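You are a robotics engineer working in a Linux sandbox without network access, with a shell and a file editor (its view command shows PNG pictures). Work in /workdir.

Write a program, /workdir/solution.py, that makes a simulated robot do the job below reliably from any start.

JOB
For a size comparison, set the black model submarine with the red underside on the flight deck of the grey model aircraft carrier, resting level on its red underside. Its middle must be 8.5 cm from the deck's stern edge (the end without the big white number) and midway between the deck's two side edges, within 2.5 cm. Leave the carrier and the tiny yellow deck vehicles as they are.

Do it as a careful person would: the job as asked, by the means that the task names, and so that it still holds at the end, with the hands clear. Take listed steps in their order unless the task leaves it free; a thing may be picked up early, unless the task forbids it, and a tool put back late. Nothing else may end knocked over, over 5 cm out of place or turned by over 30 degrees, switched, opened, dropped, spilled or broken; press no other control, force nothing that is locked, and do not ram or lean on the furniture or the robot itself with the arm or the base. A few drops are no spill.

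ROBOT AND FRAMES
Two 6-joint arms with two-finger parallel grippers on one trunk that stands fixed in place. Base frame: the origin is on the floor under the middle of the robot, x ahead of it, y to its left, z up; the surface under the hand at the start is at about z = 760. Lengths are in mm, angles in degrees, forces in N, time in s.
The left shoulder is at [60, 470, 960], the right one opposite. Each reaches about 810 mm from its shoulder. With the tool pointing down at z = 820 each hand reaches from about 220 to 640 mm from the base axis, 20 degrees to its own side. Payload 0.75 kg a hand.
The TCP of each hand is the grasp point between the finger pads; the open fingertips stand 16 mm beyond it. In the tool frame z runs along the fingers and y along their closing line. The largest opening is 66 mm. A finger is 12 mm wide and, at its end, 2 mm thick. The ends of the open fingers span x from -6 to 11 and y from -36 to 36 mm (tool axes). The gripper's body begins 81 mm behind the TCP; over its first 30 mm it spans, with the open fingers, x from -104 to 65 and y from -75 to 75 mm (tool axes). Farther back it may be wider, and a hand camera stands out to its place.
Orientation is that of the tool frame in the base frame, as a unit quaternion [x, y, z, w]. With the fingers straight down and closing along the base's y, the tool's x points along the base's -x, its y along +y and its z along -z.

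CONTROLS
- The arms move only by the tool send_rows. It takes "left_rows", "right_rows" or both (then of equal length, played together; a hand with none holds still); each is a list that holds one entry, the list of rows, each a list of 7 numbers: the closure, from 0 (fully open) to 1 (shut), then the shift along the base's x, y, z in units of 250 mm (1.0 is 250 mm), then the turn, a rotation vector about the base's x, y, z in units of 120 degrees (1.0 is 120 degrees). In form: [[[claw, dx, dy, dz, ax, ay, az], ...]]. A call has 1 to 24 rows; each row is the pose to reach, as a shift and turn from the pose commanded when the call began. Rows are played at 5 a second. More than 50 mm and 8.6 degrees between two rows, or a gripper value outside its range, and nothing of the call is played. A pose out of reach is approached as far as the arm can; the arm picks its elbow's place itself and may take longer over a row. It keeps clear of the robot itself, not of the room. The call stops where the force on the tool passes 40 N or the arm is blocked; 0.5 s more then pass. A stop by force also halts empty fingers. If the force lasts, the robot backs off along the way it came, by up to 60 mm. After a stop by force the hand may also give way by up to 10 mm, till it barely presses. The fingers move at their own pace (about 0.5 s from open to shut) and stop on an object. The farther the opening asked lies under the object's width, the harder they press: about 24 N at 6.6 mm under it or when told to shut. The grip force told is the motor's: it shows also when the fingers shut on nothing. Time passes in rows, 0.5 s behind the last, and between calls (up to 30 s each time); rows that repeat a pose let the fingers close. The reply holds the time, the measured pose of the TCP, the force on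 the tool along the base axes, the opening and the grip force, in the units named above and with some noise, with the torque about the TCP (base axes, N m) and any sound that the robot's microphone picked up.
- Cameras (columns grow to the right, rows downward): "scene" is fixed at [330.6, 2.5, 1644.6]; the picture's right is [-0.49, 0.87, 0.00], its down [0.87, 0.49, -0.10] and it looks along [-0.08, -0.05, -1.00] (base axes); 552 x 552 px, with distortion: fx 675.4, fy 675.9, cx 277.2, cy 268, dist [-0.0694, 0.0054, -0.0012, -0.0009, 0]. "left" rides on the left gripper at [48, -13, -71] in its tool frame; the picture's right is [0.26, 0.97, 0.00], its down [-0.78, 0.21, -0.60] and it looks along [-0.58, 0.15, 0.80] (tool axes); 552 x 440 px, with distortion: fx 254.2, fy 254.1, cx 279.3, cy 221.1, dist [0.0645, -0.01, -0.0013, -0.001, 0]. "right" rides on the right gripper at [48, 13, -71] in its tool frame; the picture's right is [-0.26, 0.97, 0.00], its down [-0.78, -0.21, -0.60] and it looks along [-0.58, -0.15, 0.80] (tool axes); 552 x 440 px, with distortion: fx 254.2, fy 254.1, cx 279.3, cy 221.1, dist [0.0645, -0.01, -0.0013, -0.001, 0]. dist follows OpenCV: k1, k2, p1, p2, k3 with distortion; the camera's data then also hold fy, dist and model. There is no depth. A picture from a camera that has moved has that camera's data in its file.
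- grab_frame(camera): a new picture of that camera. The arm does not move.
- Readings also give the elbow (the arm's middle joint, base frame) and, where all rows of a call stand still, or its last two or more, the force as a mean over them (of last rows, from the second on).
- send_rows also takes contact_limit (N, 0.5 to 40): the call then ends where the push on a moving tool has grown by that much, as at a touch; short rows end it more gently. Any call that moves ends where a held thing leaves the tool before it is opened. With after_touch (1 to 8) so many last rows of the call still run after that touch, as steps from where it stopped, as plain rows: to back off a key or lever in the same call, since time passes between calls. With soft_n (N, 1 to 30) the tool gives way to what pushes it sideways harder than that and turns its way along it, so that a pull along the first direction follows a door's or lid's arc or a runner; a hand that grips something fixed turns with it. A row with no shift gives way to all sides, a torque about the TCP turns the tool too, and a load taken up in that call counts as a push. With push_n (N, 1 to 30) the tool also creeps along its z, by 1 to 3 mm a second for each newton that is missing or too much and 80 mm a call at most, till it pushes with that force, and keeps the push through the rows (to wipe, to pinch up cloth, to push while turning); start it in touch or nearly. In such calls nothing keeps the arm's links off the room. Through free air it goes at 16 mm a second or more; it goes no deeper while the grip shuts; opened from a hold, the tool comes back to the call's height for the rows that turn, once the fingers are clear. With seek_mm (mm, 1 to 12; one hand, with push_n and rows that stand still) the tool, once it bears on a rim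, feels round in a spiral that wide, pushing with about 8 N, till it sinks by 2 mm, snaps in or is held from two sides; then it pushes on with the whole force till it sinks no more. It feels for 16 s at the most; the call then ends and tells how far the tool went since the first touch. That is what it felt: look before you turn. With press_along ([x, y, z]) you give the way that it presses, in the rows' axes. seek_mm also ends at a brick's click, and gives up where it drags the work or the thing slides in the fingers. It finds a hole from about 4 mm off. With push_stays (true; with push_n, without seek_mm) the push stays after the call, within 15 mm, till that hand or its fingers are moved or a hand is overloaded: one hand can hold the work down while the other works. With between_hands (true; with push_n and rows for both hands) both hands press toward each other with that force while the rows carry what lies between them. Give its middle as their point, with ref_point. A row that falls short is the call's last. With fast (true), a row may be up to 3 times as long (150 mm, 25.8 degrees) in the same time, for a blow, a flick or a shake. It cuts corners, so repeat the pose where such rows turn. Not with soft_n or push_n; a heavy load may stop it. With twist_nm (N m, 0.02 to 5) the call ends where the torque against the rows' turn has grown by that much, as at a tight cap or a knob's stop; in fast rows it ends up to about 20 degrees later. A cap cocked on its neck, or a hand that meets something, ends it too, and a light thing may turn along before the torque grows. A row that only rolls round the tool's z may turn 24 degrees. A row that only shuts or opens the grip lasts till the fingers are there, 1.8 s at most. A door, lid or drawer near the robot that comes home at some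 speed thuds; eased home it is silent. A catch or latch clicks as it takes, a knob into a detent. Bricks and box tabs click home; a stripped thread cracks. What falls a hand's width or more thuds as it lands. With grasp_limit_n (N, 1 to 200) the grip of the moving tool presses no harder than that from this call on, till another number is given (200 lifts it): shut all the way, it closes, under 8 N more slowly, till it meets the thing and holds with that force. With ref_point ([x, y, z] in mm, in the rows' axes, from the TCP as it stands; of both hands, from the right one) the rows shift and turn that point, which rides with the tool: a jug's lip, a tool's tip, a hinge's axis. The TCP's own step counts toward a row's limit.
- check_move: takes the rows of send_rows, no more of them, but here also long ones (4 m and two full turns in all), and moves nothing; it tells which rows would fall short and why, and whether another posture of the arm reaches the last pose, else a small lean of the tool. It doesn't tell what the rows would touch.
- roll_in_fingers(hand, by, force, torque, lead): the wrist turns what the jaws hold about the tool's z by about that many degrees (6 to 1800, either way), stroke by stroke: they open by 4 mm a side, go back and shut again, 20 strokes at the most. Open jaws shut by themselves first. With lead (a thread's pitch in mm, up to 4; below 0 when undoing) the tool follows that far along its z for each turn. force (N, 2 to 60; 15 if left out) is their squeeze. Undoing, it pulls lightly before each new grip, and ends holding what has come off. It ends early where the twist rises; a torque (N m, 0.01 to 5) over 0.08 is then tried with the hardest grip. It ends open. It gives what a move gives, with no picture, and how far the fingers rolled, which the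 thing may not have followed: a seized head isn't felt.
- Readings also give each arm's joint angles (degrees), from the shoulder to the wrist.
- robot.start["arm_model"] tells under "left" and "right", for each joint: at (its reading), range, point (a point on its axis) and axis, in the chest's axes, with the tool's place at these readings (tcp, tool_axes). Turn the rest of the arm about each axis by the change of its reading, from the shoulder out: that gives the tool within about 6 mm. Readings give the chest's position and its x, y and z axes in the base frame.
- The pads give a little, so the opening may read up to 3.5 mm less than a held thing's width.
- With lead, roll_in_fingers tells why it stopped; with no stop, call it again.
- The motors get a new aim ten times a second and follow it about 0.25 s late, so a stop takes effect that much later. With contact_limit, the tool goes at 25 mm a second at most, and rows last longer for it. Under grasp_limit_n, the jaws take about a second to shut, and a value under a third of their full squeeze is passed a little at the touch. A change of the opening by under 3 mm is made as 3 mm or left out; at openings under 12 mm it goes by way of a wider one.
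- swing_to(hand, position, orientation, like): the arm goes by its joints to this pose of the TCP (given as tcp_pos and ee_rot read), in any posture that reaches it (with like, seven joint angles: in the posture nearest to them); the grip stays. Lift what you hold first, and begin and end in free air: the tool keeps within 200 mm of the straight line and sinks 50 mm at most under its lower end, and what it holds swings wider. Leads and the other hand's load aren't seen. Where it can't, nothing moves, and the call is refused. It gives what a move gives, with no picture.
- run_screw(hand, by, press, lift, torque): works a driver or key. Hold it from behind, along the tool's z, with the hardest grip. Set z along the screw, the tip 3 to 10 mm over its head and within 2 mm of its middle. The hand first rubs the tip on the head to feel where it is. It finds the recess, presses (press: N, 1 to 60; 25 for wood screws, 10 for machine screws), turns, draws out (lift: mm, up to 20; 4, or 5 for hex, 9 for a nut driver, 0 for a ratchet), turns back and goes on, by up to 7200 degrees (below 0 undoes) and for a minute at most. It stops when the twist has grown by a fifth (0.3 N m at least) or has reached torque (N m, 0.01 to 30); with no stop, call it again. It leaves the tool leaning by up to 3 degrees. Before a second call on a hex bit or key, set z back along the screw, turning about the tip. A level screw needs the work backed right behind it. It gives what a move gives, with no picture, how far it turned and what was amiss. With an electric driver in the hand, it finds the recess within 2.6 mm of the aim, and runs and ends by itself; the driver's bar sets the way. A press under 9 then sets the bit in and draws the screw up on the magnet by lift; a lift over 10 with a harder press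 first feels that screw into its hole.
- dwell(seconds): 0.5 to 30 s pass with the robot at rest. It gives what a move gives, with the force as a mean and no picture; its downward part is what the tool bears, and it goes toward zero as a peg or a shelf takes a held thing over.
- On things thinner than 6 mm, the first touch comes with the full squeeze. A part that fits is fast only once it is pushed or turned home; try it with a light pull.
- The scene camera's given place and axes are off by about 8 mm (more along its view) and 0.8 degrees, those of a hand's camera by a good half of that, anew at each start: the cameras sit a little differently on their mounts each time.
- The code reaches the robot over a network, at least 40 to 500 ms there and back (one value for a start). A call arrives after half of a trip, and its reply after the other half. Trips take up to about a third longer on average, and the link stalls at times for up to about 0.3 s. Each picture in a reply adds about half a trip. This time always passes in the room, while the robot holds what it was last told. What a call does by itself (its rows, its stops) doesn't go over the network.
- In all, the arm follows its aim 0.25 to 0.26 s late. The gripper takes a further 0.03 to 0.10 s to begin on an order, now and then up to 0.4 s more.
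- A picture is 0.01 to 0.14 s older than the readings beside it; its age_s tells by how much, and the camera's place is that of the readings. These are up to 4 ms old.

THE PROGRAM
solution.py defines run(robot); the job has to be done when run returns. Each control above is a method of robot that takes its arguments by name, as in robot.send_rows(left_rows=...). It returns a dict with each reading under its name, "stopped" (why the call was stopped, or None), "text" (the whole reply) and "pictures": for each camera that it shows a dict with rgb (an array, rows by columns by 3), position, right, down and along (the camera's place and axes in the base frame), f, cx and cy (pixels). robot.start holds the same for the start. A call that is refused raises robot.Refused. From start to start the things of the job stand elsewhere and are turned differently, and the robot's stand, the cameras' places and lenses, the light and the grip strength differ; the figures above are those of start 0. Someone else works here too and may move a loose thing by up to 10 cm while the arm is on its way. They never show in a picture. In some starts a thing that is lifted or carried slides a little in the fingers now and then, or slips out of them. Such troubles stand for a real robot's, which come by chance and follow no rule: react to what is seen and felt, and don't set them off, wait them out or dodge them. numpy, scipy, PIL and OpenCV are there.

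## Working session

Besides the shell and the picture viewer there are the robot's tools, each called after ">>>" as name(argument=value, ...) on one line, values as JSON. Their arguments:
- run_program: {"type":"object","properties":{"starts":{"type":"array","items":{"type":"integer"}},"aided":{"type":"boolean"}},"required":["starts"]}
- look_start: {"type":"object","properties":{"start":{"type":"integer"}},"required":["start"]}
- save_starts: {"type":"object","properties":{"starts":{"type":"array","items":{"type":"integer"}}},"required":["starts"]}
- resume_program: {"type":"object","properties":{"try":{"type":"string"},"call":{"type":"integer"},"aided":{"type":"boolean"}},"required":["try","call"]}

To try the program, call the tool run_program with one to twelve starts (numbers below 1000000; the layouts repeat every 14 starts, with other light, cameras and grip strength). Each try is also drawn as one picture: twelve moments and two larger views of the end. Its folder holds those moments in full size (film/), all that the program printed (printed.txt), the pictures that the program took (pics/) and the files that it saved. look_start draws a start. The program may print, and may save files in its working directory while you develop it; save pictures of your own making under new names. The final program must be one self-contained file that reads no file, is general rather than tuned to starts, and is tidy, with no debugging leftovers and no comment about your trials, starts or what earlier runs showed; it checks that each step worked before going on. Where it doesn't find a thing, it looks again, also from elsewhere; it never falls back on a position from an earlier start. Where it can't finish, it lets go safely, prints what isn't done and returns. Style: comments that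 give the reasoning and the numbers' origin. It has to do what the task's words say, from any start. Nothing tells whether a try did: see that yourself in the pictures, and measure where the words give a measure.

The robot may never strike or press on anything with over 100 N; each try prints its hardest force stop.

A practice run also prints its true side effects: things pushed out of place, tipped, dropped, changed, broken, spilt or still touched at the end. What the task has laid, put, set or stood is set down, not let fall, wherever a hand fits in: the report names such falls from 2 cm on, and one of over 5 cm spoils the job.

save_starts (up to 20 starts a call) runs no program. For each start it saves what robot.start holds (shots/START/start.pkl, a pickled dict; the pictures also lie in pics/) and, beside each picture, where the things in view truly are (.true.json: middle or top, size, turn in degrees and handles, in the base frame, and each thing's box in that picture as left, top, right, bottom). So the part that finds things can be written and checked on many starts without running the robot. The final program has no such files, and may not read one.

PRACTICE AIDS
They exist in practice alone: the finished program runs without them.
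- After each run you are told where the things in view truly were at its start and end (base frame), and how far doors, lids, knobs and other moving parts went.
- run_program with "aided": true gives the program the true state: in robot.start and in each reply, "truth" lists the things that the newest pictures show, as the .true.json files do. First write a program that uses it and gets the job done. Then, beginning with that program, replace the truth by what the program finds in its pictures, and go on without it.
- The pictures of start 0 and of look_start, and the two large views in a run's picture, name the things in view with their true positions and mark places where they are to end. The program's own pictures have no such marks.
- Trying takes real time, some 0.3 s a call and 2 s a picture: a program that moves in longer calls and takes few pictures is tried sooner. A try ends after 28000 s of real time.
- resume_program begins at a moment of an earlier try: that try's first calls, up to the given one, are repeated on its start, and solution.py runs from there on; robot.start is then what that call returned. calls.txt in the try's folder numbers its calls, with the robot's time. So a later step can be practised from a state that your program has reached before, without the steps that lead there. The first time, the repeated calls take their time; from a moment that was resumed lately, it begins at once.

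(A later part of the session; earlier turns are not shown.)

```bash
cd /workdir; cat dev/p2_arm.py dev/p3_plan.py
```

```text
# ---------------------------------------------------------------------------------------------
# The arm
# ---------------------------------------------------------------------------------------------
FULL_OPENING = 66.0
JOINTS = [0, 1, 3, 4, 5, 6]     # the third of the seven readings belongs to no joint
# Friction, as command minus reading in degrees: a moving joint trails by PLAY, which at the
# shoulder makes 25 mm of height after a reversal; a joint at rest sticks up to STICTION.
PLAY = np.array([0.18, 1.1, 0.5, 0.1, 0.15, 0.1])
STICTION = np.array([0.2, 1.1, 0.55, 1.0, 0.6, 0.6])
# Likely errors of the joint readings (degrees): most of the stated 2 to 6 arise in the wrist.
OFFSET_SIGMA = np.array([1.0, 1.0, 1.0, 3.0, 3.0, 3.0])
WRIST = 200.0                   # from the TCP back to the wrist's centre
# From the shoulder to the wrist.  At 606 the elbow is straight; the nearer to that, the more the
# joints' friction reads as a force on the tool, until it trips the 40 N stop.
WRIST_REACH, EASY_REACH = 592.0, 565.0


class Trouble(Exception):
    """A step did not work out; the message says which."""


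class Hand:
    """One arm with its gripper and camera.  Poses are the true ones, as far as they are known."""

    def __init__(self, link, side):
        self.link, self.side = link, side
        start = link.robot.start
        model = start["arm_model"][side]
        chest = pose(start["chest position"])
        chest[:3, :3] = np.array(start["chest axes"]).T
        self.home = np.array(model["at"])[JOINTS]
        self.limits = np.array(model["range"])[JOINTS].T
        self.pivots = apply(chest, np.array(model["point"])[JOINTS])
        self.axes = unit(np.array(model["axis"])[JOINTS] @ chest[:3, :3].T)
        tool = pose(model["tcp"])
        tool[:3, :3] = Rotation.from_matrix(np.array(model["tool_axes"]).T).as_matrix()
        self.home_pose = chest @ tool
        self.shoulder = self.pivots[1]
        self.stated_mount = inv(self.read_pose) @ View(start["pictures"][side]).pose
        self.mount = self.stated_mount  # the camera's pose in the tool frame
        self.offsets = np.zeros(6)      # true joint angles minus their readings
        self.aim = self.joints          # the joints' command, as far as it can be followed
        self.closure = 0.0

    def reading(self, name):
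        return np.array(self.link.last[f"{self.side}_{name}"], float)

    @property
    def read_pose(self):
        T = pose(self.reading("tcp_pos"))
        T[:3, :3] = Rotation.from_quat(self.reading("ee_rot")).as_matrix()
        return T

    @property
    def joints(self):
        return self.reading("joint angles")[JOINTS]

    @property
    def opening(self):
        return float(self.reading("grip_width"))

    @property
    def holding(self):
        """Told to shut, yet open by about the hull's 18 mm."""
        return self.closure == 1 and 12 < self.opening < 26

    def frozen(self):
        """The tool's true pose at the present readings, as a function of the joints' offsets."""
        q = self.joints
        rest = inv(self.forward(q)[0]) @ self.read_pose
        return lambda offsets: self.forward(q + offsets)[0] @ rest

    @property
    def pose(self):
        return self.frozen()(self.offsets)

    def forward(self, q):
        """The tool's pose at joint angles q, and its Jacobian (mm and degrees per degree)."""
        turns = Rotation.from_rotvec(self.axes * (q - self.home)[:, None], degrees=True)
        T, axes, pivots = np.eye(4), [], []
        for turn, axis, pivot in zip(turns.as_matrix(), self.axes, self.pivots):
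            axes.append(T[:3, :3] @ axis)
            pivots.append(apply(T, pivot))
            joint = np.eye(4)
            joint[:3, :3], joint[:3, 3] = turn, pivot - turn @ pivot
            T = T @ joint
        T = T @ self.home_pose
        return T, np.c_[np.radians(np.cross(axes, T[:3, 3] - pivots)), axes].T

    def stretch(self, T):
        return norm(apply(T, (0, 0, -WRIST)) - self.shoulder)

    def inverse(self, target, q):
        """The joint angles near q at which the model's tool is at target, or None."""
        for _ in range(40):
            T, J = self.forward(q)
            miss = gap(T, target)
            if abs(miss).max() < 0.01:
                return q
            step = np.linalg.solve(J.T @ J + 1e-4 * np.eye(6), J.T @ miss)
            q = q + step * min(1.0, 20 / abs(step).max())
        return None

    def solve(self, target, margin=0.0):
        """Joint readings that put the tool truly at target, or None.

        The elbow is up and the wrist bent down, as at the start, so that no move between two
        solutions passes the straight wrist, where the forearm would have to spin.
        """
        if self.stretch(target) > WRIST_REACH + 7:
            return None
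        way = apply(target, (0, 0, -WRIST)) - self.shoulder
        home_way = apply(self.home_pose, (0, 0, -WRIST)) - self.shoulder
        bearing = np.degrees(np.arctan2(way[1], way[0]) - np.arctan2(home_way[1], home_way[0]))
        q = np.array([self.home[0] + bearing * self.axes[0, 2], 35.0, 70.0, 0.0, 60.0, 0.0])
        q[5] = -heading(inv(self.forward(q)[0]) @ target)
        if (q := self.inverse(target, q)) is None:
            return None
        if q[4] < 0:
            q += (0, 0, 0, 180, -2 * q[4], 180)
        q = (q - self.offsets + 180) % 360 - 180
        within = (q > self.limits[0] + margin).all() and (q < self.limits[1] - margin).all()
        return q if within and q[2] > 15 and q[4] > 3 * margin and abs(q[3]) < 110 else None

    def drawn_in(self, T, reach=EASY_REACH):
        """T, moved level towards the shoulder as far as it takes to come within that reach."""
        way = apply(T, (0, 0, -WRIST)) - self.shoulder
        out = norm(way[:2]) - np.sqrt(reach ** 2 - way[2] ** 2)
        return nudged(T, -max(out, 0) * unit(way * (1, 1, 0)))

    def play(self, path, aim, **options):
        """Lead the command along these poses of the model, which end at the joint angles aim.

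        Returns why the move was stopped, or None.
        """
        path, before, stopped = [self.forward(self.aim)[0], *path], self.joints, None
        while len(path) > 1 and not stopped:
            steps = [gap(path[0], T) for T in path[1:21]]
            rows = [[self.closure, *(step[:3] / 250), *(step[3:] / 120)] for step in steps]
            self.link.last = self.link.robot.send_rows(
                **{f"{self.side}_rows": [np.array(rows).tolist()]}, **options)
            path, stopped = path[20:], self.link.last["stopped"]
        moved = self.joints - before
        lead = np.where(abs(moved) > 1, PLAY * np.sign(moved),
                        np.clip(aim - self.joints, -STICTION, STICTION))
        self.aim = self.joints + (0 if stopped else lead)   # a stop puts it where the tool is
        return stopped

    def command(self, aim):
        """Set the command to these joint angles close by."""
        return self.play([self.forward(aim)[0]] * 3, aim)

    def move(self, target, speed=120.0, by_joints=False, **options):
        """One go at target (speed in mm/s), in a straight line or with the joints turning evenly.

        The command leads by the play that each joint has to cross, so that small moves and
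        reversals arrive too.  Returns why the move was stopped, or None.
        """
        q0, q1 = self.joints, self.solve(target)
        if q1 is None:
            raise Trouble(f"the {self.side} hand cannot reach {target[:3, 3].round()}")
        q1 = q1 + self.solve_bias()
        way = np.sign(q1 - q0) * (abs(q1 - q0) > 0.08)
        # Four fifths only for small turns: the next go makes up for falling short.
        lead = PLAY * way * np.where(abs(q1 - q0) > 1, 1.0, 0.8)
        now = (self.aim - q0).clip(-PLAY, PLAY)
        lead = np.where((lead - now) * way > 0, lead, now)
        # The first row takes up the play, so that the joints then set off together.
        first, last = q0 + 0.8 * lead + 0.2 * now, q1 + lead
        begin, end = self.forward(first)[0], self.forward(last)[0]
        whole = gap(begin, end)
        # Rows last 0.2 s and may differ by 50 mm and 8.6 degrees.
        count = int(np.ceil(max(norm(whole[:3]) / (0.2 * speed), norm(whole[3:]) / 6, 1)))
        if by_joints:
            count = max(count, int(np.ceil(abs(q1 - q0).max() / 3)))
            path = [self.forward(q)[0] for q in np.linspace(first, last, count + 1)]
        else:
            path = [between(begin, end, k / count) for k in range(count + 1)]
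        return self.play(path + [end, end], last, **options)    # two more rows to settle

    def solve_bias(self):
        """The readings' rounding and the model's error here, so that moves are purely relative."""
        T, J = self.forward(self.joints)
        return np.linalg.solve(J.T @ J + 0.01 * np.eye(6), J.T @ gap(self.read_pose, T))

    def go(self, target, tolerance=6.0, **options):
        """Move through free air until the TCP is within tolerance (mm) of target."""
        stops, holding = 0, self.holding
        for _ in range(4):
            stopped = self.move(target, **options)
            self.link.note('   go', self.side, target[:3, 3].round(), 'miss', gap(self.pose, target).round(1), stopped, self.reading('contact_force'), self.joints, self.opening)  #DBG
            if holding and not self.holding:
                raise Trouble("the submarine slipped out of the fingers")
            if stopped:
                # On a stretched arm friction alone can read 40 N, so one more slow go is fair.
                stops, options["speed"] = stops + 1, 30
                if stops > 1:
                    raise Trouble(f"the {self.side} hand was stopped: {stopped}")
            elif norm(gap(self.pose, target)[:3]) < tolerance:
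                return
        if norm(gap(self.pose, target)[:3]) > tolerance + 10:
            raise Trouble(f"the {self.side} hand does not get to {target[:3, 3].round()}")

    def lower(self, distance, up):
        """Go on down by that much, in ever smaller steps: the joints stick and slip by 1 mm."""
        bottom, sent = self.pose[2, 3] - distance, 0.0
        # Something in the way is pressed by no more than 8 mm of command, some 6 N.
        while (left := self.pose[2, 3] - bottom) > 0.5 and sent < distance + 8:
            step = max(0.65 * left, 1.0)
            sent += step
            target = nudged(self.forward(self.aim)[0], -step * up / up[2])
            aim = self.inverse(target, self.aim)
            if aim is None or self.command(aim):
                break
        self.link.note('   lower', distance, 'left', self.pose[2, 3] - bottom, 'sent', sent, 'lead', self.aim - self.joints)  #DBG
        # While the command leads, the arm creeps on after it at up to 0.3 mm/s.
        self.command(self.joints)
        self.link.note('   relaxed', self.pose[2, 3] - bottom)  #DBG

    def centre_on(self, point):
        """Swing the middle between the fingers onto that point, by the wrist alone.

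        It sticks and then jumps by 1 or 2 mm, so this goes on till it happens to land well.
        Moving fingers shake it loose; they do so at each go, lest it jump as they shut.
        """
        wrist, closure = pose((0, 0, -WRIST)), self.closure
        for go in range(10):
            miss = apply(inv(self.pose), point)[1]
            self.link.note('   miss', miss)  #DBG
            if go and abs(miss) < 0.25 + 0.05 * go:
                break
            self.closure = closure + (4 / FULL_OPENING if go % 2 == 0 else 0)
            # From the command, not the readings, or the other joints would creep on at each go.
            swing = pose(roll=-np.degrees(miss * (0.5 if go else 0.9) / WRIST))
            target = self.forward(self.aim)[0] @ wrist @ swing @ inv(wrist)
            self.command(self.inverse(target, self.aim))

    def set_opening(self, width, seconds=0.8, **options):
        """Open or shut the fingers evenly over that time."""
        begin = 1 - self.opening / FULL_OPENING
        self.closure = float(np.clip(1 - width / FULL_OPENING, 0, 1))
        closures = np.linspace(begin, self.closure, max(round(seconds / 0.2), 1) + 1)[1:]
        rows = [[float(np.clip(c, 0, 1)), 0, 0, 0, 0, 0, 0] for c in [*closures, self.closure]]
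        self.link.last = self.link.robot.send_rows(**{f"{self.side}_rows": [rows]}, **options)
        self.link.note('   opening', width, self.opening, self.reading('gripper_force'), self.link.last['stopped'])  #DBG

    def calibrate(self, sightings, rough):
        """Fit the joints' offsets so that all sightings show one level deck; returns its pose.

        A sighting is (frozen pose of the tool, the deck's pose in the camera's frame).  rough is
        the deck's pose by the scene camera, whose stated error is 8 mm and 0.8 degrees.
        """
        def decks(offsets):
            return [tool(offsets) @ self.mount @ seen for tool, seen in sightings]

        def residuals(x):
            deck = pose((*x[6:8], DECK_Z + x[8]), x[9])
            misses = [gap(np.eye(4), inv(deck) @ seen) / (1, 1, 1.5, 3, 1.5, 0.5)
                      for seen in decks(x[:6])]
            misses += [gap(rough, deck) / (10, 10, 5, 1, 1, 1), x[:6] / OFFSET_SIGMA]
            return np.concatenate(misses)

        first = decks(self.offsets)[0]
        x = least_squares(residuals, np.r_[self.offsets, first[:2, 3], 0, heading(first)],
                          loss="soft_l1", f_scale=2.0).x
        self.offsets = x[:6]
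        self.link.note('offsets', x[:6], 'z', x[8], 'rough', gap(rough, decks(x[:6])[-1]), *[gap(np.eye(4), inv(pose((*x[6:8], DECK_Z + x[8]), x[9])) @ d) for d in decks(x[:6])])  #DBG
        closest = np.argmin([norm(seen[:3, 3]) for _, seen in sightings])
        return level(decks(self.offsets)[closest])

    def look(self):
        """A picture, with the camera placed by what is known of the arm and the mount."""
        self.link.last = self.link.robot.dwell(seconds=0.5)     # the arm creeps on after a move
        view = self.link.picture(self.side)
        view.pose = self.pose @ self.mount
        self.link.log[-1].update(pose=view.pose, tool=self.pose, offsets=self.offsets, job={k: getattr(self.link.job, k, None) for k in ('deck', 'sub', 'held')})  #DBG
        return view


class Link:
    """The robot and its newest readings."""

    def __init__(self, robot):
        self.robot, self.last = robot, robot.start
        self.calls = [('start', {}, {k: v for k, v in robot.start.items() if k not in ('pictures', 'text', 'truth')})]  #DBG
        class Spy:  #DBG
            def __getattr__(_, name):  #DBG
                f = getattr(robot, name)  #DBG
                if name not in ('send_rows', 'dwell'): return f  #DBG
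                def call(**kw):  #DBG
                    r = f(**kw); self.calls.append((name, kw, {k: v for k, v in r.items() if k not in ('pictures', 'text', 'truth')}, [h.aim for h in self.job.hands])); return r  #DBG
                return call  #DBG
        self.robot = Spy()  #DBG
        self.log = []; self.notes = open('notes.txt', 'w'); self.truth = robot.start.get('truth')  #DBG

    def picture(self, camera):
        reply = self.robot.grab_frame(camera=camera)  #DBG
        self.truth = reply.get('truth'); self.log.append(dict(tag=camera + ' %.0f' % self.last['t'], cam=camera, pic=reply['pictures'][camera], truth=self.truth, read={k: v for k, v in self.last.items() if k not in ('pictures', 'text', 'arm_model')}))  #DBG
        self.note('PIC', len(self.log) - 1, camera, [(o.get('centre', o.get('top')), o['yaw'], o.get('tilt')) for o in (self.truth or []) if o['name'] in ('model submarine', 'aft flight deck')])  #DBG
        return View(reply['pictures'][camera])  #DBG
        return View(self.robot.grab_frame(camera=camera)["pictures"][camera])

    def note(self, *a):  #DBG
        with np.printoptions(suppress=True, precision=1, floatmode='fixed', linewidth=200): print('%5.1f' % self.last['t'], *[round(float(x), 2) if isinstance(x, (float, np.floating)) else x for x in a], file=self.notes, flush=True)  #DBG


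# ---------------------------------------------------------------------------------------------
# Choosing a grasp
# ---------------------------------------------------------------------------------------------
# What the gripper has to keep off, as boxes in the deck frame.
OBSTACLES = np.array([
    ((-114, -119, -90), (522, 93, BOARD_Z - DECK_Z)),       # display board, plus 1.5 mm
    ((-88, -58, -90), (35, 55, 0)),                         # hull and deck: aft,
    ((35, -86, -90), (330, 90, 0)),                         # amidships,
    ((330, -62, -90), (478, 25, 0)),                        # bow
    ((-8, -58, 0), (8, -43, 12)),                           # gun mount on the starboard edge
    ((305, -82, 0), (330, -62, 45)),                        # radar mast
    ((160, -10, 0), (275, 25, 22)),                         # the yellow vehicles
    ISLAND], float)
TRAVEL_Z = DECK_Z + 125.0       # the tips pass the island's masts by 20 mm and more
# The tip's lowest corner; felt on the table, it reaches 1.8 mm farther than it looks.
TIP = TIP_BACK + (0, 0, 1.8)
RELEASE = 30.0                  # the opening that leaves 6 mm to either side of the hull
SUB_SKIN = np.array([(x, y, z) for x in range(-75, 76, 25) for y in (-12, 12) for z in (-9, 9)])


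def gripper_points(opening):
    """Points on the gripper's skin (tool frame), from side views of it."""
    def block(near, far, rows):
        # Each end is (x0, x1, y0, y1, z); both sides of the tool are filled.
        layers = np.linspace(near, far, rows)
        return [(x, side * y, z) for x0, x1, y0, y1, z in layers for side in (1, -1)
                for x in np.linspace(x0, x1, 3) for y in np.linspace(y0, y1, 3)]

    w = opening / 2
    return np.array(block((-2, 8, w, w + 2, TIP[2]), (-28, 24, w, w + 28, -56), 19)     # fingers
                    + block((-33, 18, 0, 77, -80), (-33, 18, 0, 77, -108), 3)           # rail
                    + block((35, 63, 0, 24, -70), (35, 63, 0, 24, -95), 2)              # camera
                    + block((-104, -62, 0, 23, -95), (-118, -62, 0, 23, -135), 3)       # bracket
                    + block((-38, 38, 0, 38, -125), (-38, 38, 0, 38, -235), 4))         # wrist


def distances(points, deck):
    """From each point to the carrier or the table; below zero inside."""
    points = apply(inv(deck), points)[:, None]
    outside = np.maximum(OBSTACLES[:, 0] - points, points - OBSTACLES[:, 1])
    distance = (norm(np.maximum(outside, 0), axis=-1) + np.minimum(outside.max(-1), 0)).min(1)
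    return np.minimum(distance, points[:, 0, 2] + DECK_Z - TABLE_Z)


def clearance(tool, opening, deck):
    """The gripper's least gap, after allowing 3 degrees of error about the tips."""
    local = gripper_points(opening)
    return (distances(apply(tool, local), deck) - 0.05 * (TIP[2] - local[:, 2])).min()


def tip_gap(sub):
    """How far the tips stay above what a hull that lies there rests on.

    The carrier stands loose and is light: a fingertip that touches the deck as it opens drags the
    stern along.  So there the tips stay clear by three times the error of the height.
    """
    return 3.5 if sub[2, 3] > DECK_Z - 20 else 1.0


def grip_depth(lean, opening, sub):
    """How far the tips (2 mm thick) may pass the axis of a hull that lies there."""
    room = HULL_RADIUS - tip_gap(sub)
    return (room - (opening / 2 + 2) * np.sin(np.radians(abs(lean)))) / np.cos(np.radians(lean))


class Stance:
    """The fingers close across the hull; the hand slants along it by pitch and across by lean.

    The camera looks 36 degrees off the fingers, so with a pitch near that it looks straight down
    on hull and deck.  Slanting also brings the wrist up to 130 mm nearer to the shoulder, without
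    which a far carrier is out of reach.  `turn` says which end of the hull the camera is over
    and `along` where the hull is taken: astern of the sail, which begins 27 mm before the middle.
    The tips pass the hull's axis by `depth`.
    """

    def __init__(self, hand, turn, pitch, along, lean, opening, depth):
        self.hand, self.turn, self.lean, self.opening = hand, turn, lean, opening
        self.depth, self.up = depth, pose(roll=lean)[:3, 2]
        slant = pose(roll=lean) @ pose(yaw=turn, pitch=pitch) @ pose(roll=180)
        self.tool = nudged(slant, (along, 0, 0) - (depth + apply(slant, TIP) @ self.up) * self.up)
        self.text = f"{hand.side} turn {turn} pitch {pitch} along {along} lean {lean} open {opening} depth {depth:.1f}"  #DBG

    def over(self, sub, height):
        """The tool's pose that much above its last, coming down in the plane of its fingers."""
        tool, up = level(sub) @ self.tool, level(sub)[:3, :3] @ self.up
        # The lowest 25 mm are straight; above them the arm need not stretch any farther.
        reach = max(self.hand.stretch(nudged(tool, 25 * up)), self.hand.stretch(tool), EASY_REACH)
        return self.hand.drawn_in(nudged(tool, up * height / up[2]), reach)

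    def height(self, sub):
        return self.hand.pose[2, 3] - self.over(sub, 0)[2, 3]

    def descend(self, sub):
        self.hand.lower(self.height(sub), level(sub)[:3, :3] @ self.up)

    def rate(self, sub, deck):
        """(cost, joints) with the hull there; None if the way down is obstructed or too far."""
        stretch, top = self.hand.stretch(level(sub) @ self.tool), TRAVEL_Z - sub[2, 3]
        if stretch > WRIST_REACH:
            return None
        room = np.inf
        for height in np.arange(0, top, 20):
            room = min(room, clearance(self.over(sub, height + 3), self.opening, deck))
            if room < 0:
                return None
        joints = self.hand.solve(self.over(sub, 0), margin=3.0)
        if joints is None or self.hand.solve(self.over(sub, top), margin=3.0) is None:
            return None
        # A nearly straight elbow or wrist is twitchy.
        return 0.7 * max(stretch - EASY_REACH, 0) + max(25 - joints[4], 0), joints


def plan_move(hands, sub, goals, deck):
    """The cheapest (stance at the submarine, stance at the goal, goal), or None.

    goals are (extra cost, pose).  A cost of 1 is about as bad as a degree of lean at the goal.
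    The two leans may differ, as the round hull can be rolled by their difference when taken.
    """
    places = [sub] + [goal for _, goal in goals]

    @lru_cache(None)
    def rate(place, posture, lean, opening):
        return Stance(*posture, lean, opening, 3.0).rate(places[place], deck)

    choices, leans, openings = [], range(-20, 21, 5), (40, 34, 28)
    postures = list(product(hands, (0, 180), (0, 10, 20, 25, 30, 35, 40, 45), (16, 4, -8, -20)))
    for place, lean, end_lean, opening in product(range(1, len(places)), leans, leans, openings):
        depth = grip_depth(lean, opening, sub)
        # A depth of 3 is three times its error; the hull's fins let it roll by 25 degrees.
        if depth > 3 and abs(end_lean) <= 15 and abs(lean - end_lean) <= 15:
            # Where the lower tip wants a shallower grip than is safe, the hull drops a little.
            depth = min(depth, max(grip_depth(end_lean, RELEASE, places[place]) + 1, 4.0), 6.5)
            cost = (goals[place - 1][0] + abs(end_lean) + 0.3 * abs(lean) + 6.5 - depth
                    + 0.2 * abs(lean - end_lean - roll_of(sub)) + 0.3 * (40 - opening))
            choices += [(cost + 0.3 * abs(posture[2] - 30) + 0.2 * abs(posture[3] - 4),
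                         place, posture, lean, end_lean, opening, depth) for posture in postures]
    choices.sort(key=lambda choice: choice[0])
    best, least = None, np.inf
    for cost, place, posture, lean, end_lean, opening, depth in choices:
        if cost >= least:
            break
        last = rate(place, posture, end_lean, RELEASE)
        first = last and rate(0, posture, lean, opening)
        if first:
            # A long turn of a joint swings the load about.
            cost += first[0] + last[0] + 0.1 * max(abs(last[1] - first[1]).max() - 60, 0)
            if cost < least:
                best, least = (Stance(*posture, lean, opening, depth),
                               Stance(*posture, end_lean, RELEASE, depth), places[place]), cost
    return best


def is_free(hand, route, held, deck):
    """Whether gripper and submarine can follow these poses in straight lines."""
    joints = hand.solve(route[0])
    # The hand is below the first pose already, so a gap as tight as there will do elsewhere too.
    least = min(clearance(route[0], 2 * HULL_RADIUS, deck) - 1, 0)
    for begin, end in zip(route, route[1:]):
        way = gap(begin, end)
        for share in np.linspace(0, 1, int(max(norm(way[:3]) / 12, norm(way[3:]) / 5)) + 2):
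            tool = between(begin, end, share)
            joints, before = hand.solve(tool), joints
            if (joints is None or before is None or abs(joints - before).max() > 25
                    or clearance(tool, 2 * HULL_RADIUS, deck) < least
                    or distances(apply(tool @ held, SUB_SKIN), deck).min() < 5):
                return False
    return True


def plan_route(pick, place, sub, goal, held, deck):
    """The lowest free route from just above sub to just above goal; None if there is none.

    A hull that slips should not fall far, nor off the table, nor among the deck's vehicles.  So
    it goes low along the table to abeam of the goal, and only there rises and crosses the board.
    """
    def abeam(y, z):
        # Here the hull still lies along the ship, so that its ends keep off the board.
        along = pose((aim[0, 3], y, aim[2, 3] + z), 180 * round(heading(aim) / 180))
        return place.hand.drawn_in(level(deck @ along) @ place.tool, WRIST_REACH)

    start, y, aim = pick.over(sub, 20), (inv(deck) @ sub)[1, 3], inv(deck) @ goal
    climb = sub[2, 3] - goal[2, 3]
    routes = [[]] if abs(climb) < 10 else []
    for lift in (30, 60, 90):
        if climb < -10:
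            routes += [[abeam(side, climb + 20), abeam(side, lift), place.over(goal, lift)]
                       for side in (-155, -170)]
        top = max(climb, 0) + lift
        routes.append([pick.over(sub, top - climb), abeam(y, top), place.over(goal, top)])
    for route in routes:
        route = [start, *route, place.over(goal, 30)]
        if is_free(pick.hand, route, held, deck):
            return route
    return None
```

```bash
cd /workdir; cat dev/p4_task.py; cat dev/mkdrop.py; cat dev/s3.py
```

```text
# ---------------------------------------------------------------------------------------------
# The job
# ---------------------------------------------------------------------------------------------
PARKING = [(300, 560, 1080), (130, 620, 1130)]      # for the left hand; the right one mirrors it
TABLE_AREA = Raster(120, 760, -620, 620, 2.0)
DECK_AREA = Raster(-170, 400, -160, 140, 2.0)
NEAR_AREA = Raster(-210, 210, -160, 160, 1.5)       # round a submarine moved by up to 100 mm
SURFACES = [(0.0, DECK_OUTLINE),                    # (height, outline) in the deck frame
            (BOARD_Z - DECK_Z, [(-112, -117), (520, -117), (520, 91), (-112, 91)])]
KEEL = np.array([(-30, 0, 0), (50, 0, 0)])          # the hull is full width between these
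SAIL = np.array([(x, y, z) for x in (26, 47) for y in (-4, 4) for z in (0, 28)])
UP = np.array([0, 0, 1.0])
ROLL_PER_MM = 6.0       # a finger that pushes the hull rolls it: 6.4 degrees, less its slip
# Under 8 N the fingers close slowly and do not kick the hull.  It is thin plastic, which the full
# squeeze of some 30 N can crush, and it weighs well under 1 N.
TOUCH_FORCE, GRIP_FORCE = 5, 16
# The job allows 25 mm and asks for "level"; these leave room for the errors of measuring.
NEAR_ENOUGH, LEVEL_ENOUGH = 16.0, 4.0


class Job:
    def __init__(self, robot):
        self.link = Link(robot)
        self.hands = [Hand(self.link, side) for side in ("left", "right")]
        self.deck = self.sub = None     # poses, as last seen
        self.scene_deck = None          # the deck's pose by the scene camera
        self.surveyed = None            # the hand and turn that deck and sub were measured with
        self.held = None                # the submarine's pose in the tool frame
        self.taken = None               # the stance and the place that it was lifted from
        self.landings = 0               # how often it was set down on the deck
        self.note = self.link.note; self.link.job = self  #DBG

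    @property
    def goal(self):
        return self.deck @ pose((0, 0, HULL_RADIUS))

    def rise(self, hand):
        """Up to travelling height, in the plane of the fingers, which may flank the hull."""
        across = hand.pose[:3, 1]
        up = unit(UP - across * across[2])
        if (climb := TRAVEL_Z - hand.pose[2, 3]) > 10:
            reach = max(hand.stretch(hand.pose), EASY_REACH)
            hand.go(hand.drawn_in(nudged(hand.pose, up * climb / up[2]), reach), tolerance=15)

    def hover(self, stance, spot, **options):
        """Over spot at travelling height."""
        self.rise(stance.hand)
        target = stance.hand.drawn_in(stance.over(spot, TRAVEL_Z - spot[2, 3]), WRIST_REACH)
        stance.hand.go(target, by_joints=True, **options)

    def park(self, hand, spot=PARKING[0]):
        self.rise(hand)
        place = np.multiply(spot, (1, np.sign(hand.shoulder[1]), 1))
        if norm(hand.pose[:3, 3] - place) > 30:
            hand.go(pose(place, yaw=180, roll=180), tolerance=25, speed=200, by_joints=True)

    # ------------------------------------------ looking --------------------------------------
    def overview(self):
        """Rough places from the scene camera, with the arms out of its way."""
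        self.deck = self.scene_deck = self.sub = self.surveyed = None
        best = 0.12                     # bare wood and deck score less
        for spot in PARKING:
            for hand in sorted(self.hands, key=lambda hand: hand.pose[2, 3]):
                self.park(hand, spot)
            view = self.link.picture("scene")
            if (deck := find_deck(view)) is None:
                continue
            self.deck = self.scene_deck = deck
            for frame, area in ((pose((0, 0, TABLE_Z + HULL_RADIUS)), TABLE_AREA),
                                (self.goal, DECK_AREA)):
                score, sub = search_sub(view, frame, area, range(0, 360, 4))
                sub = self.on_surface(sub, view.eye)
                self.note('scene deck', deck[:3, 3], heading(deck), 'sub', score, sub[:3, 3], heading(sub))  #DBG
                if score > best:
                    best, self.sub = score, sub
            if best > 0.3:
                return
        for hand in self.hands:
            if self.deck is None:
                hand.go(hand.home_pose, speed=200, by_joints=True)
                self.deck = find_deck(hand.look(), 4.0)
                self.park(hand)
        if self.deck is None:
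            raise Trouble("the carrier is not seen")

    def on_surface(self, sub, eye):
        """sub, moved along the line of sight onto the first surface that is under it."""
        way = sub[:3, 3] - eye
        for z, corners in [*SURFACES, (TABLE_Z - DECK_Z, None)]:
            place = eye + way * (self.goal[2, 3] + z - eye[2]) / way[2]
            if corners is None or cv2.pointPolygonTest(
                    np.float32(corners), apply(inv(self.deck), place)[:2].tolist(), False) > 0:
                return pose(place, heading(sub))

    def facing(self, stance, height):
        """A pose that high over the deck, in easy reach, with the camera turned to its paint."""
        hand = stance.hand
        # The paint to be seen lies aft, or amidships for an arm that is far from the stern.
        along = 30 if hand.stretch(self.goal @ stance.tool) < WRIST_REACH + 80 else 180
        paint, tool = apply(self.deck, (along, 0, 0)), stance.over(self.goal, height)
        for turning in (False, True, True, True):
            camera = tool @ hand.mount
            ray = camera[:3, :3] @ unit(np.array([0, -0.2, 1]))     # just above the fingertips
            way = paint - camera[:3, 3]
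            if turning:
                tool = nudged(tool, 0, np.degrees(np.cross(ray, unit(way))))
            else:
                tool = nudged(tool, way - ray * way[2] / ray[2])
            tool = hand.drawn_in(tool)
        return tool, AFT_DECK if along < 100 else WHOLE_DECK

    def survey(self, stance):
        """Find where the camera sits and how the hand truly stands, from looks at the deck.

        One picture of so narrow a deck leaves its tilt open by several degrees.  But the arm
        moves true to a millimetre, so how the deck shifts from picture to picture settles that.
        """
        hand, rough, top = stance.hand, self.deck, TRAVEL_Z - self.goal[2, 3]
        for other in self.hands:
            if other is not hand:
                self.park(other)
        self.rise(hand)
        hand.set_opening(40)
        hand.offsets, shifts, sightings = np.zeros(6), [], []
        for height in (top + 90, top + 10, 60, top + 50, top + 130):
            target, paint = self.facing(stance, height)
            if height < top:        # the closest look counts most, so take it as when setting down
                target, paint = stance.over(self.goal, height), AFT_DECK
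                if not sightings or stance.rate(nudged(self.goal, 40 * UP), self.deck) is None:
                    continue
            elif len(sightings) > 2 and shifts or hand.solve(target) is None:
                continue
            self.rise(hand)
            hand.go(target, by_joints=height >= top, tolerance=12)
            view = hand.look()
            view.pose = hand.stated_mount
            if (shift := camera_shift(view, hand.opening)) is not None:
                shifts.append(shift)
                hand.mount = nudged(hand.stated_mount, np.median(shifts, 0))
            view.pose = hand.pose @ hand.mount
            span, turn_sigma = (40, 2.0) if sightings else (130, 5.0)
            seen = deck_in_hand_view(view, self.deck, span, turn_sigma, paint)
            self.note('survey', height, view.match, 'shift', shift, seen is not None and gap(self.deck, seen))  #DBG
            if seen is not None:
                sightings.append((hand.frozen(), inv(view.pose) @ seen))
                self.deck = hand.calibrate(sightings, rough)
        if len(sightings) < 2 or not shifts:
            raise Trouble(f"the {hand.side} camera does not see both deck and fingertips")
        self.deck, self.surveyed = hand.calibrate(sightings, rough), (hand, stance.turn)
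        # Beyond all errors together, it is the carrier that has moved, and not the submarine.
        if self.sub is not None and norm(gap(rough, self.deck) * (1, 1, 0, 0, 0, 8)) < 45:
            self.sub = self.deck @ inv(rough) @ self.sub

    def spot_sub(self, view, guess, z_sigma=4.0):
        """The submarine's pose in a hand's picture, at the guess or round about; or None."""
        def guesses():
            yield guess, (5, 5, z_sigma, 3, 0.4 * z_sigma)
            found = []
            for z in (TABLE_Z, DECK_Z):
                frame = pose((*guess[:2, 3], self.goal[2, 3] + z - DECK_Z), heading(guess))
                score, rough = search_sub(view, frame, NEAR_AREA, range(0, 360, 4))
                found.append((score, self.on_surface(rough, view.eye)))
                yield found[-1][1], (5, 5, 5, 3, 2)
            # On its side, its bow is hard to tell from its stern.
            rough = max(found, key=lambda item: item[0])[1]
            for turn, side in product((0, 180), (1, -1)):
                yield rough @ pose(yaw=turn, roll=side * ON_ITS_SIDE), (12, 5, 2, 3, 0.8)

        fits = []
        for start, sigma in guesses():
            fits.append(fit_sub(view, start, sigma))
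            self.note('   fit', fits[-1][1], fits[-1][2], start[:3, 3], heading(start), roll_of(start), '->', fits[-1][0][:3, 3], heading(fits[-1][0]), roll_of(fits[-1][0]))  #DBG
            if fits[-1][2] and fits[-1][1] > 0.75 and len(fits) < 4:
                break
        sub, quality, marks = max(fits, key=lambda fit: fit[1] + 0.1 * fit[2])
        self.note('spot', quality, marks, sub[:3, 3], np.array([heading(sub), pitch_of(sub), roll_of(sub)]), 'moved', gap(guess, sub)[:3])  #DBG
        return sub if marks and quality > 0.6 else None

    def look_round(self):
        """Search along the carrier's near side with the hands' cameras."""
        side = np.sign(inv(self.deck)[1, 3])
        for hand in self.hands:
            stance = min((Stance(hand, turn, 30, 0, 0, 40, 0) for turn in (0, 180)),
                         key=lambda stance: hand.stretch(self.goal @ stance.tool))
            if self.surveyed != (hand, stance.turn):
                self.survey(stance)
            for x in (-80, 60, 200, 340, 480):
                spot = self.goal @ pose((x, 120 * side, 0))
                if stance.rate(nudged(spot, 100 * UP), self.deck) is not None:
                    self.hover(stance, spot, tolerance=15)
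                    if (sub := self.spot_sub(hand.look(), spot)) is not None:
                        return sub
        raise Trouble("the submarine is not seen")

    def carrier_moved(self):
        """Whether the scene camera sees the carrier elsewhere; the deck's pose then follows."""
        if self.scene_deck is None:
            return False
        view = self.link.picture("scene")
        seen = find_deck(view, last=self.scene_deck)
        self.note('carrier', view.match, seen is not None and gap(self.scene_deck, seen))  #DBG
        if seen is None or norm(gap(self.scene_deck, seen) * (1, 1, 0, 0, 0, 3)) < 10:
            return False
        self.deck, self.scene_deck = self.deck @ inv(self.scene_deck) @ seen, seen
        return True

    # ------------------------------------------ taking ---------------------------------------
    def sweep(self):
        """Push a hull that lies hard by the display board out into the open, with shut fingers.

        It comes to lie on its side, and the grip rights it again.
        """
        def beside(y, **turn):
            return self.goal @ pose((x, y, TABLE_Z - DECK_Z), **turn)

        (x, _, _), turn = (inv(self.deck) @ self.sub)[:3, 3], heading(inv(self.deck) @ self.sub)
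        # Leaning by 20 degrees, the finger's back is upright; at 123 it is 3 mm off the board.
        stances = [Stance(*posture, 0, 20, 0, 0)
                   for posture in product(self.hands, (0, 180), (30, 20, 40, 10, 0))]
        rated = [(rate[0], stance) for stance in stances
                 if (rate := stance.rate(beside(-123), self.deck))]
        if not rated:
            raise Trouble("no hand gets in between the submarine and the display board")
        stance = min(rated, key=lambda item: item[0])[1]
        hand = stance.hand
        self.note('PLAN sweep', stance.text)  #DBG
        if self.surveyed != (hand, stance.turn):
            self.survey(stance)
        self.hover(stance, beside(-123))
        hand.set_opening(1)
        # The first stroke may only bear on the hull's shoulder and roll it a little way.
        for y in (-123, -126):
            hand.go(stance.over(beside(y), 25), speed=60, tolerance=2)
            stance.descend(beside(y))
            self.note('groove', (inv(beside(y) @ stance.tool) @ hand.pose)[:3, 3]); hand.look()  #DBG
            hand.move(nudged(hand.pose, -26 * self.deck[:3, 1]), speed=20)
            hand.go(nudged(hand.pose, 30 * UP), speed=60)
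        hand.set_opening(40)
        self.sub = beside(-163, yaw=turn) @ pose(roll=ON_ITS_SIDE * np.cos(np.radians(turn)))

    def approach(self, pick):
        """Come down over the hull in steps, looking at each; False if it is not as planned."""
        hand, planned = pick.hand, self.sub
        top = TRAVEL_Z - planned[2, 3]
        self.rise(hand)
        hand.set_opening(pick.opening)
        for height in [top] + [h for h in (110, 55, 25) if h < top - 30]:
            hand.go(pick.over(self.sub, height), speed=100, by_joints=height == top)
            sub = self.spot_sub(hand.look(), self.sub)
            if sub is None and height < top:
                self.rise(hand)
                sub = self.spot_sub(hand.look(), self.sub)
            self.sub = sub
            if sub is None or norm(gap(level(planned), level(sub)) * (1, 1, 1, 0, 0, 2)) > 9:
                return False
        return True

    def straddle(self, pick, roll):
        """Bring the open fingers down round the hull, placed so that they roll it to that angle.

        It rolls as far as the first finger pushes it, so half a millimetre off centre matters.
        The same effect rights a hull that lies on its bilge.
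        """
        hand, room = pick.hand, pick.opening / 2 - HULL_RADIUS - 3
        # A leaning tip may meet the table a little early, so a shallower grip will do in the end.
        for shortfall in np.multiply((0.3, 0.3, 0.4, 0.5, 0.5), pick.depth):
            sub = self.spot_sub(hand.look(), self.sub)
            if (sub is None or abs((inv(hand.pose) @ sub)[1, 3]) > hand.opening / 2 - 5
                    or abs(heading(inv(self.sub) @ sub)) > 20):
                raise Trouble("the submarine is not between the fingers")
            self.sub = sub
            if pick.height(sub) < shortfall:
                push = np.clip((roll_of(sub) - roll) / ROLL_PER_MM, -room, room)
                before = hand.pose  #DBG
                hand.centre_on(apply(level(sub), (0, push, 0)))
                self.note('push', push, 'height', pick.height(sub), 'drift', gap(level(sub) @ pick.tool, before)[:3] @ level(sub)[:3, :3], gap(before, hand.pose)[:3] @ level(sub)[:3, :3])  #DBG
                if pick.height(sub) < shortfall + 0.5:
                    return
            pick.descend(sub)
        raise Trouble("the fingers do not get down round the submarine")

    def grip(self, pick, place, goal):
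        """Shut the fingers on the hull, again if need be, so that it can be set down level."""
        hand, roll = pick.hand, pick.lean - place.lean
        hand.move(pick.over(self.sub, 6), speed=25)
        pick.descend(self.sub)
        for attempt in range(5):
            self.straddle(pick, roll)
            before = hand.pose  #DBG
            hand.set_opening(0, 0.2, grasp_limit_n=TOUCH_FORCE)
            hand.set_opening(0, 0.4, grasp_limit_n=GRIP_FORCE)
            if not hand.holding:
                raise Trouble("the fingers have not caught the submarine")
            self.held = inv(hand.pose) @ self.sub
            self.held[1, 3] = 0
            self.held = self.measure_held(hand, (4, 2, 3, 2, 3))
            self.note('GRIP wanted', roll, 'got', roll_of(hand.pose @ self.held), 'in tool', self.held[:3, 3], 'jump', (inv(before) @ hand.pose)[:3, 3])  #DBG
            # A gripped hull marks the fingers' middle more exactly than their edges did.
            correction = (0, -0.7 * self.held[1, 3], 0)
            hand.mount, self.held = nudged(hand.mount, correction), nudged(self.held, correction)
            self.sub = hand.pose @ self.held
            # A few degrees can be made good by leaning the hand when the hull is set down.
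            left = roll_of(self.levelled(place, goal, 10) @ self.held)
            if (abs(roll_of(self.sub) - roll) < 7 + attempt and abs(left) < 2 + attempt
                    or attempt == 4):
                return
            hand.set_opening(pick.opening, 1.2)

    def measure_held(self, hand, sigma):
        """The hull's pose in the grip, from a new picture; as it was if the fit is no good."""
        view, tool = hand.look(), hand.pose
        sub, quality, marks = fit_sub(view, tool @ self.held, sigma)
        self.note('held', quality, marks, hand.opening, sub[:3, 3], np.array([heading(sub), pitch_of(sub), roll_of(sub)]), 'moved', gap(tool @ self.held, sub))  #DBG
        return inv(tool) @ sub if marks and quality > 0.55 else self.held

    def see_held(self, hand):
        """Check on the hull in the grip, where it may slide; the pads only keep it centred."""
        held = self.measure_held(hand, (6, 0.4, 4, 0.5, 9))
        # The changing background alone moves the fit by up to 1 mm and 2 degrees.
        if abs(gap(self.held, held) * (2, 2, 2, 1, 1, 1)).max() > 2:
            self.held = held

    # ------------------------------------------ putting --------------------------------------
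    def carry(self, pick, place, goal):
        hand = pick.hand
        route = plan_route(pick, place, self.sub, goal, self.held, self.deck)
        self.note('route', route and np.array([(inv(self.deck) @ T)[:3, 3] for T in route]).round().tolist())  #DBG
        self.taken = (pick, level(self.sub))
        if route is None:       # a wide turn, say: that is safe only above the island
            self.hover(place, goal, speed=80)
            route = [place.over(goal, 30)]
        for target in route:
            if norm(gap(hand.pose, target)[:3]) > 8:
                hand.go(target, speed=70, tolerance=8)
                self.see_held(hand)

    def levelled(self, place, goal, height):
        """The tool's pose that holds the hull level over the goal, or as nearly as is possible."""
        hand, planned = place.hand, place.over(goal, height)
        exact = nudged(goal, height * UP) @ inv(self.held)
        for share in (1.0, 0.7, 0.4):
            tool = hand.drawn_in(between(planned, exact, share), WRIST_REACH + 3)
            # Leaning by over 17 degrees, the lower finger is a ramp for the hull as it opens.
            if (abs(tool[2, 1]) < 0.3 and hand.solve(tool) is not None
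                    and clearance(nudged(tool, (6 - height) * UP), RELEASE, self.deck) > 0):
                return tool
        return planned

    def set_down(self, place, goal):
        hand, surface = place.hand, goal[2, 3] - HULL_RADIUS
        for height in (28, 10):
            hand.go(self.levelled(place, goal, height), speed=35, tolerance=4)
            self.see_held(hand)
        # Stop just short of touching: pressed with as little as 1 N, the carrier is dragged.
        keel = apply(hand.pose @ self.held, KEEL)[:, 2].min() - HULL_RADIUS - surface
        tips = apply(hand.pose, gripper_points(RELEASE))[:, 2].min() - surface
        self.note('keel', keel, 'tips', tips)  #DBG
        hand.lower(min(keel - 2, tips - tip_gap(goal)), UP)
        sub = hand.pose @ self.held
        self.sub = pose((*sub[:2, 3], goal[2, 3]), heading(sub), roll=roll_of(sub))
        if not hand.holding:
            raise Trouble("the submarine slipped out of the fingers")
        hand.set_opening(RELEASE, 1.6)
        self.note('released, tips', apply(hand.pose, gripper_points(RELEASE))[:, 2].min() - surface); hand.look()  #DBG
        self.held = self.taken = None
        across = hand.pose[:3, 1]
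        out = nudged(hand.pose, 25 * unit(UP - across * across[2]))
        hand.go(hand.drawn_in(out, WRIST_REACH + 6), speed=30, tolerance=12)

    def inspect(self, place):
        """Measure the submarine and the deck under it in one picture from above."""
        hand = place.hand
        hand.set_opening(46)
        hand.go(place.over(self.sub, 65), speed=60, tolerance=10)
        view = hand.look()
        # Its height is held fast, or the shadow beside the hull would pass for part of it.
        self.sub = self.spot_sub(view, self.sub, 0.15)
        if self.sub is None:
            raise Trouble("the submarine is not seen where it was set down")
        for part in (SUB_SKIN, SAIL):
            view.black_out(apply(self.sub, part))
        seen = deck_in_hand_view(view, self.deck, 20, 0.4)
        self.note('deck again', view.match, seen is not None and gap(self.deck, seen))  #DBG
        if seen is not None:
            self.deck = level(seen)
        elif self.carrier_moved():
            raise Trouble("the carrier has been moved")
        self.note('result', (inv(self.goal) @ self.sub)[:3, 3], roll_of(self.sub))  #DBG

    def amiss(self):
        """What is wrong with the way the submarine lies, or None."""
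        distance, roll = norm(gap(self.goal, self.sub)[:3]), abs(roll_of(self.sub))
        # Each further go risks a knock, so a degree more of roll is let pass each time.
        if distance > NEAR_ENOUGH or roll > LEVEL_ENOUGH + max(self.landings - 1, 0):
            return f"the submarine lies {distance:.0f} mm off, rolled by {roll:.0f} degrees"

    def let_go(self, hand):
        """After trouble: a lifted hull goes back where it came from, or at least down."""
        if hand.holding and self.taken is not None:
            try:
                self.hover(*self.taken, speed=80)
                self.set_down(*self.taken)
            except (Trouble, self.link.robot.Refused) as trouble:
                print(f"Trouble: {trouble}.")
                if hand.holding:
                    sub = hand.pose @ self.held
                    fall = sub[2, 3] - self.on_surface(sub, sub[:3, 3] + UP * 1000)[2, 3]
                    hand.lower(fall - 3, UP)
        if hand.closure == 1:
            if not hand.holding:
                self.rise(hand)
            hand.set_opening(RELEASE, 1.6)

    # ------------------------------------------ the whole ------------------------------------
    def plan(self):
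        """As plan_move gives it; None for a hull that has to be got off the board first."""
        # Best along the deck and heading as the ship does, but the job leaves the heading free.
        # Askew by 20 degrees the hull is still all on the deck, and the wrist up to 30 mm nearer.
        goals = [(0.5 * abs(turn), self.goal @ pose(yaw=turn)) for turn in (0, 10, 20, -10)]
        goals.append((25, self.goal @ pose(yaw=180)))
        plan = plan_move(self.hands, self.sub, goals, self.deck)
        if plan is None:
            _, y, z = (inv(self.goal) @ self.sub)[:3, 3]
            if -145 < y < 0 and z < BOARD_Z - DECK_Z - 10:
                return None
            # Neither hand reaches both places: pass it on along the table beside the board.
            goals = [(0.1 * x + turn / 10, self.goal @ pose((x, -165, TABLE_Z - DECK_Z), turn))
                     for x in (0, 40, 80, 120) for turn in (0, 180)]
            goals = [goal for goal in goals if norm(gap(self.sub, goal[1])[:3]) > 30]
            plan = plan_move(self.hands, self.sub, goals, self.deck)
        if plan is None:
            raise Trouble("no hand can take the submarine where it lies")
        self.note('PLAN', plan[0].text, '->', plan[1].lean, (inv(self.deck) @ self.sub)[:3, 3], heading(inv(self.deck) @ plan[2]))  #DBG
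        return plan

    def attempt(self):
        """Take the submarine, unless it lies well already, and set it down; then measure."""
        if self.sub is None:
            self.overview()
        for _ in range(8):
            if self.sub is None:
                self.sub = self.look_round()
            if (plan := self.plan()) is None:
                self.sweep()
                continue
            pick, place, goal = plan
            if self.surveyed != (pick.hand, pick.turn):
                self.survey(pick)
            elif self.approach(pick):
                break
        else:
            raise Trouble("the submarine does not stay in one place")
        if not self.amiss():
            return self.inspect(pick)
        self.grip(pick, place, goal)
        if self.carrier_moved():
            raise Trouble("the carrier has been moved")
        self.carry(pick, place, goal)
        in_deck = inv(self.deck) @ goal
        if self.carrier_moved():
            goal = self.deck @ in_deck
            if place.rate(goal, self.deck) is None:
                raise Trouble("the carrier has been moved out of reach")
            self.hover(place, goal, speed=80)
        self.set_down(place, goal)
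        self.landings += goal[2, 3] > DECK_Z - 20
        self.inspect(place)


def run(robot):
    job, amiss = Job(robot), None
    for _ in range(7):
        try:
            if job.sub is None:
                for hand in job.hands:
                    job.let_go(hand)
                job.held = job.taken = None
            job.attempt()
            if not (amiss := job.amiss()):
                break
        except (Trouble, robot.Refused, ValueError) as trouble:     # the last from a failed fit
            amiss, job.sub = str(trouble), None
            job.note('TROUBLE', trouble); job.surveyed and job.surveyed[0].look()  #DBG
        print(f"Not yet done: {amiss}.")
    for hand in job.hands:
        try:
            job.let_go(hand)
            job.park(hand)
        except (Trouble, robot.Refused) as trouble:
            print(f"The {hand.side} hand is not parked: {trouble}.")
    print(f"Not done: {amiss}." if amiss else "Done: the submarine rests on the aft flight deck.")
    job.link.picture("scene")  #DBG
    import pickle; pickle.dump(job.link.log, open('log.pkl', 'wb')); pickle.dump(job.link.calls, open('calls.pkl', 'wb'))  #DBG
s=open('p4_task.py').read()
a="        if route is None:       # a wide"
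assert a in s
s=s.replace(a,'''        if not hasattr(self, 'dropped'):
            self.dropped = 1
            here = inv(self.deck) @ self.sub
            spot = self.deck @ pose((here[0, 3] - 20, -135.5, -73))
            hand.go(pick.over(self.sub, 30), speed=50)
            for _ in range(2): hand.go(nudged(spot, 28 * UP) @ inv(self.held), speed=30, tolerance=2)
            self.note('DROP', (inv(self.deck) @ hand.pose @ self.held)[:3, 3])
            hand.set_opening(26, 1.6); hand.set_opening(0, 0.4)
            raise Trouble('test drop')
'''+a)
open('p4_drop.py','w').write(s)
import sys,pickle,time;sys.path.insert(0,'/workdir/dev')
from sol import *
import os
np.set_printoptions(suppress=True,precision=1,linewidth=220)
run=sys.argv[1];log=pickle.load(open(f'/workdir/runs/{run}/log.pkl','rb'));os.chdir('/tmp')
class R:pass
r=R();r.start=pickle.load(open(f'/workdir/shots/0/start.pkl','rb'));job=Job(r)
V='v' in sys.argv
job.note=lambda *a:(V or a[0]=='spot') and print('   ',*[round(float(x),2) if isinstance(x,(float,np.floating)) else x for x in a])
for i in [int(a) for a in sys.argv[2:] if a!='v']:
    e=log[i];v=View(e['pic']);t=[o for o in e['truth'] if o['name']=='model submarine'][0]
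    print(i,e['tag'],t['centre'],t['yaw'],t['tilt'])
    if e['cam']=='scene':
        job.deck=find_deck(v)
        for frame, area in ((pose((0, 0, TABLE_Z + HULL_RADIUS)), TABLE_AREA),(job.goal, DECK_AREA)):
            s,sub=search_sub(v,frame,area,range(0,360,4));print('   ',round(float(s),2),sub[:3,3],round(heading(sub)))
        continue
    v.pose=e['pose'];job.deck=e['job']['deck'];g=e['job']['sub']
    if g is None or norm(g[:2,3]-t['centre'][:2])>110: g=pose(np.array(t['centre'])+(-60,40,-6),t['yaw']+180)
    job.spot_sub(v,g)
```

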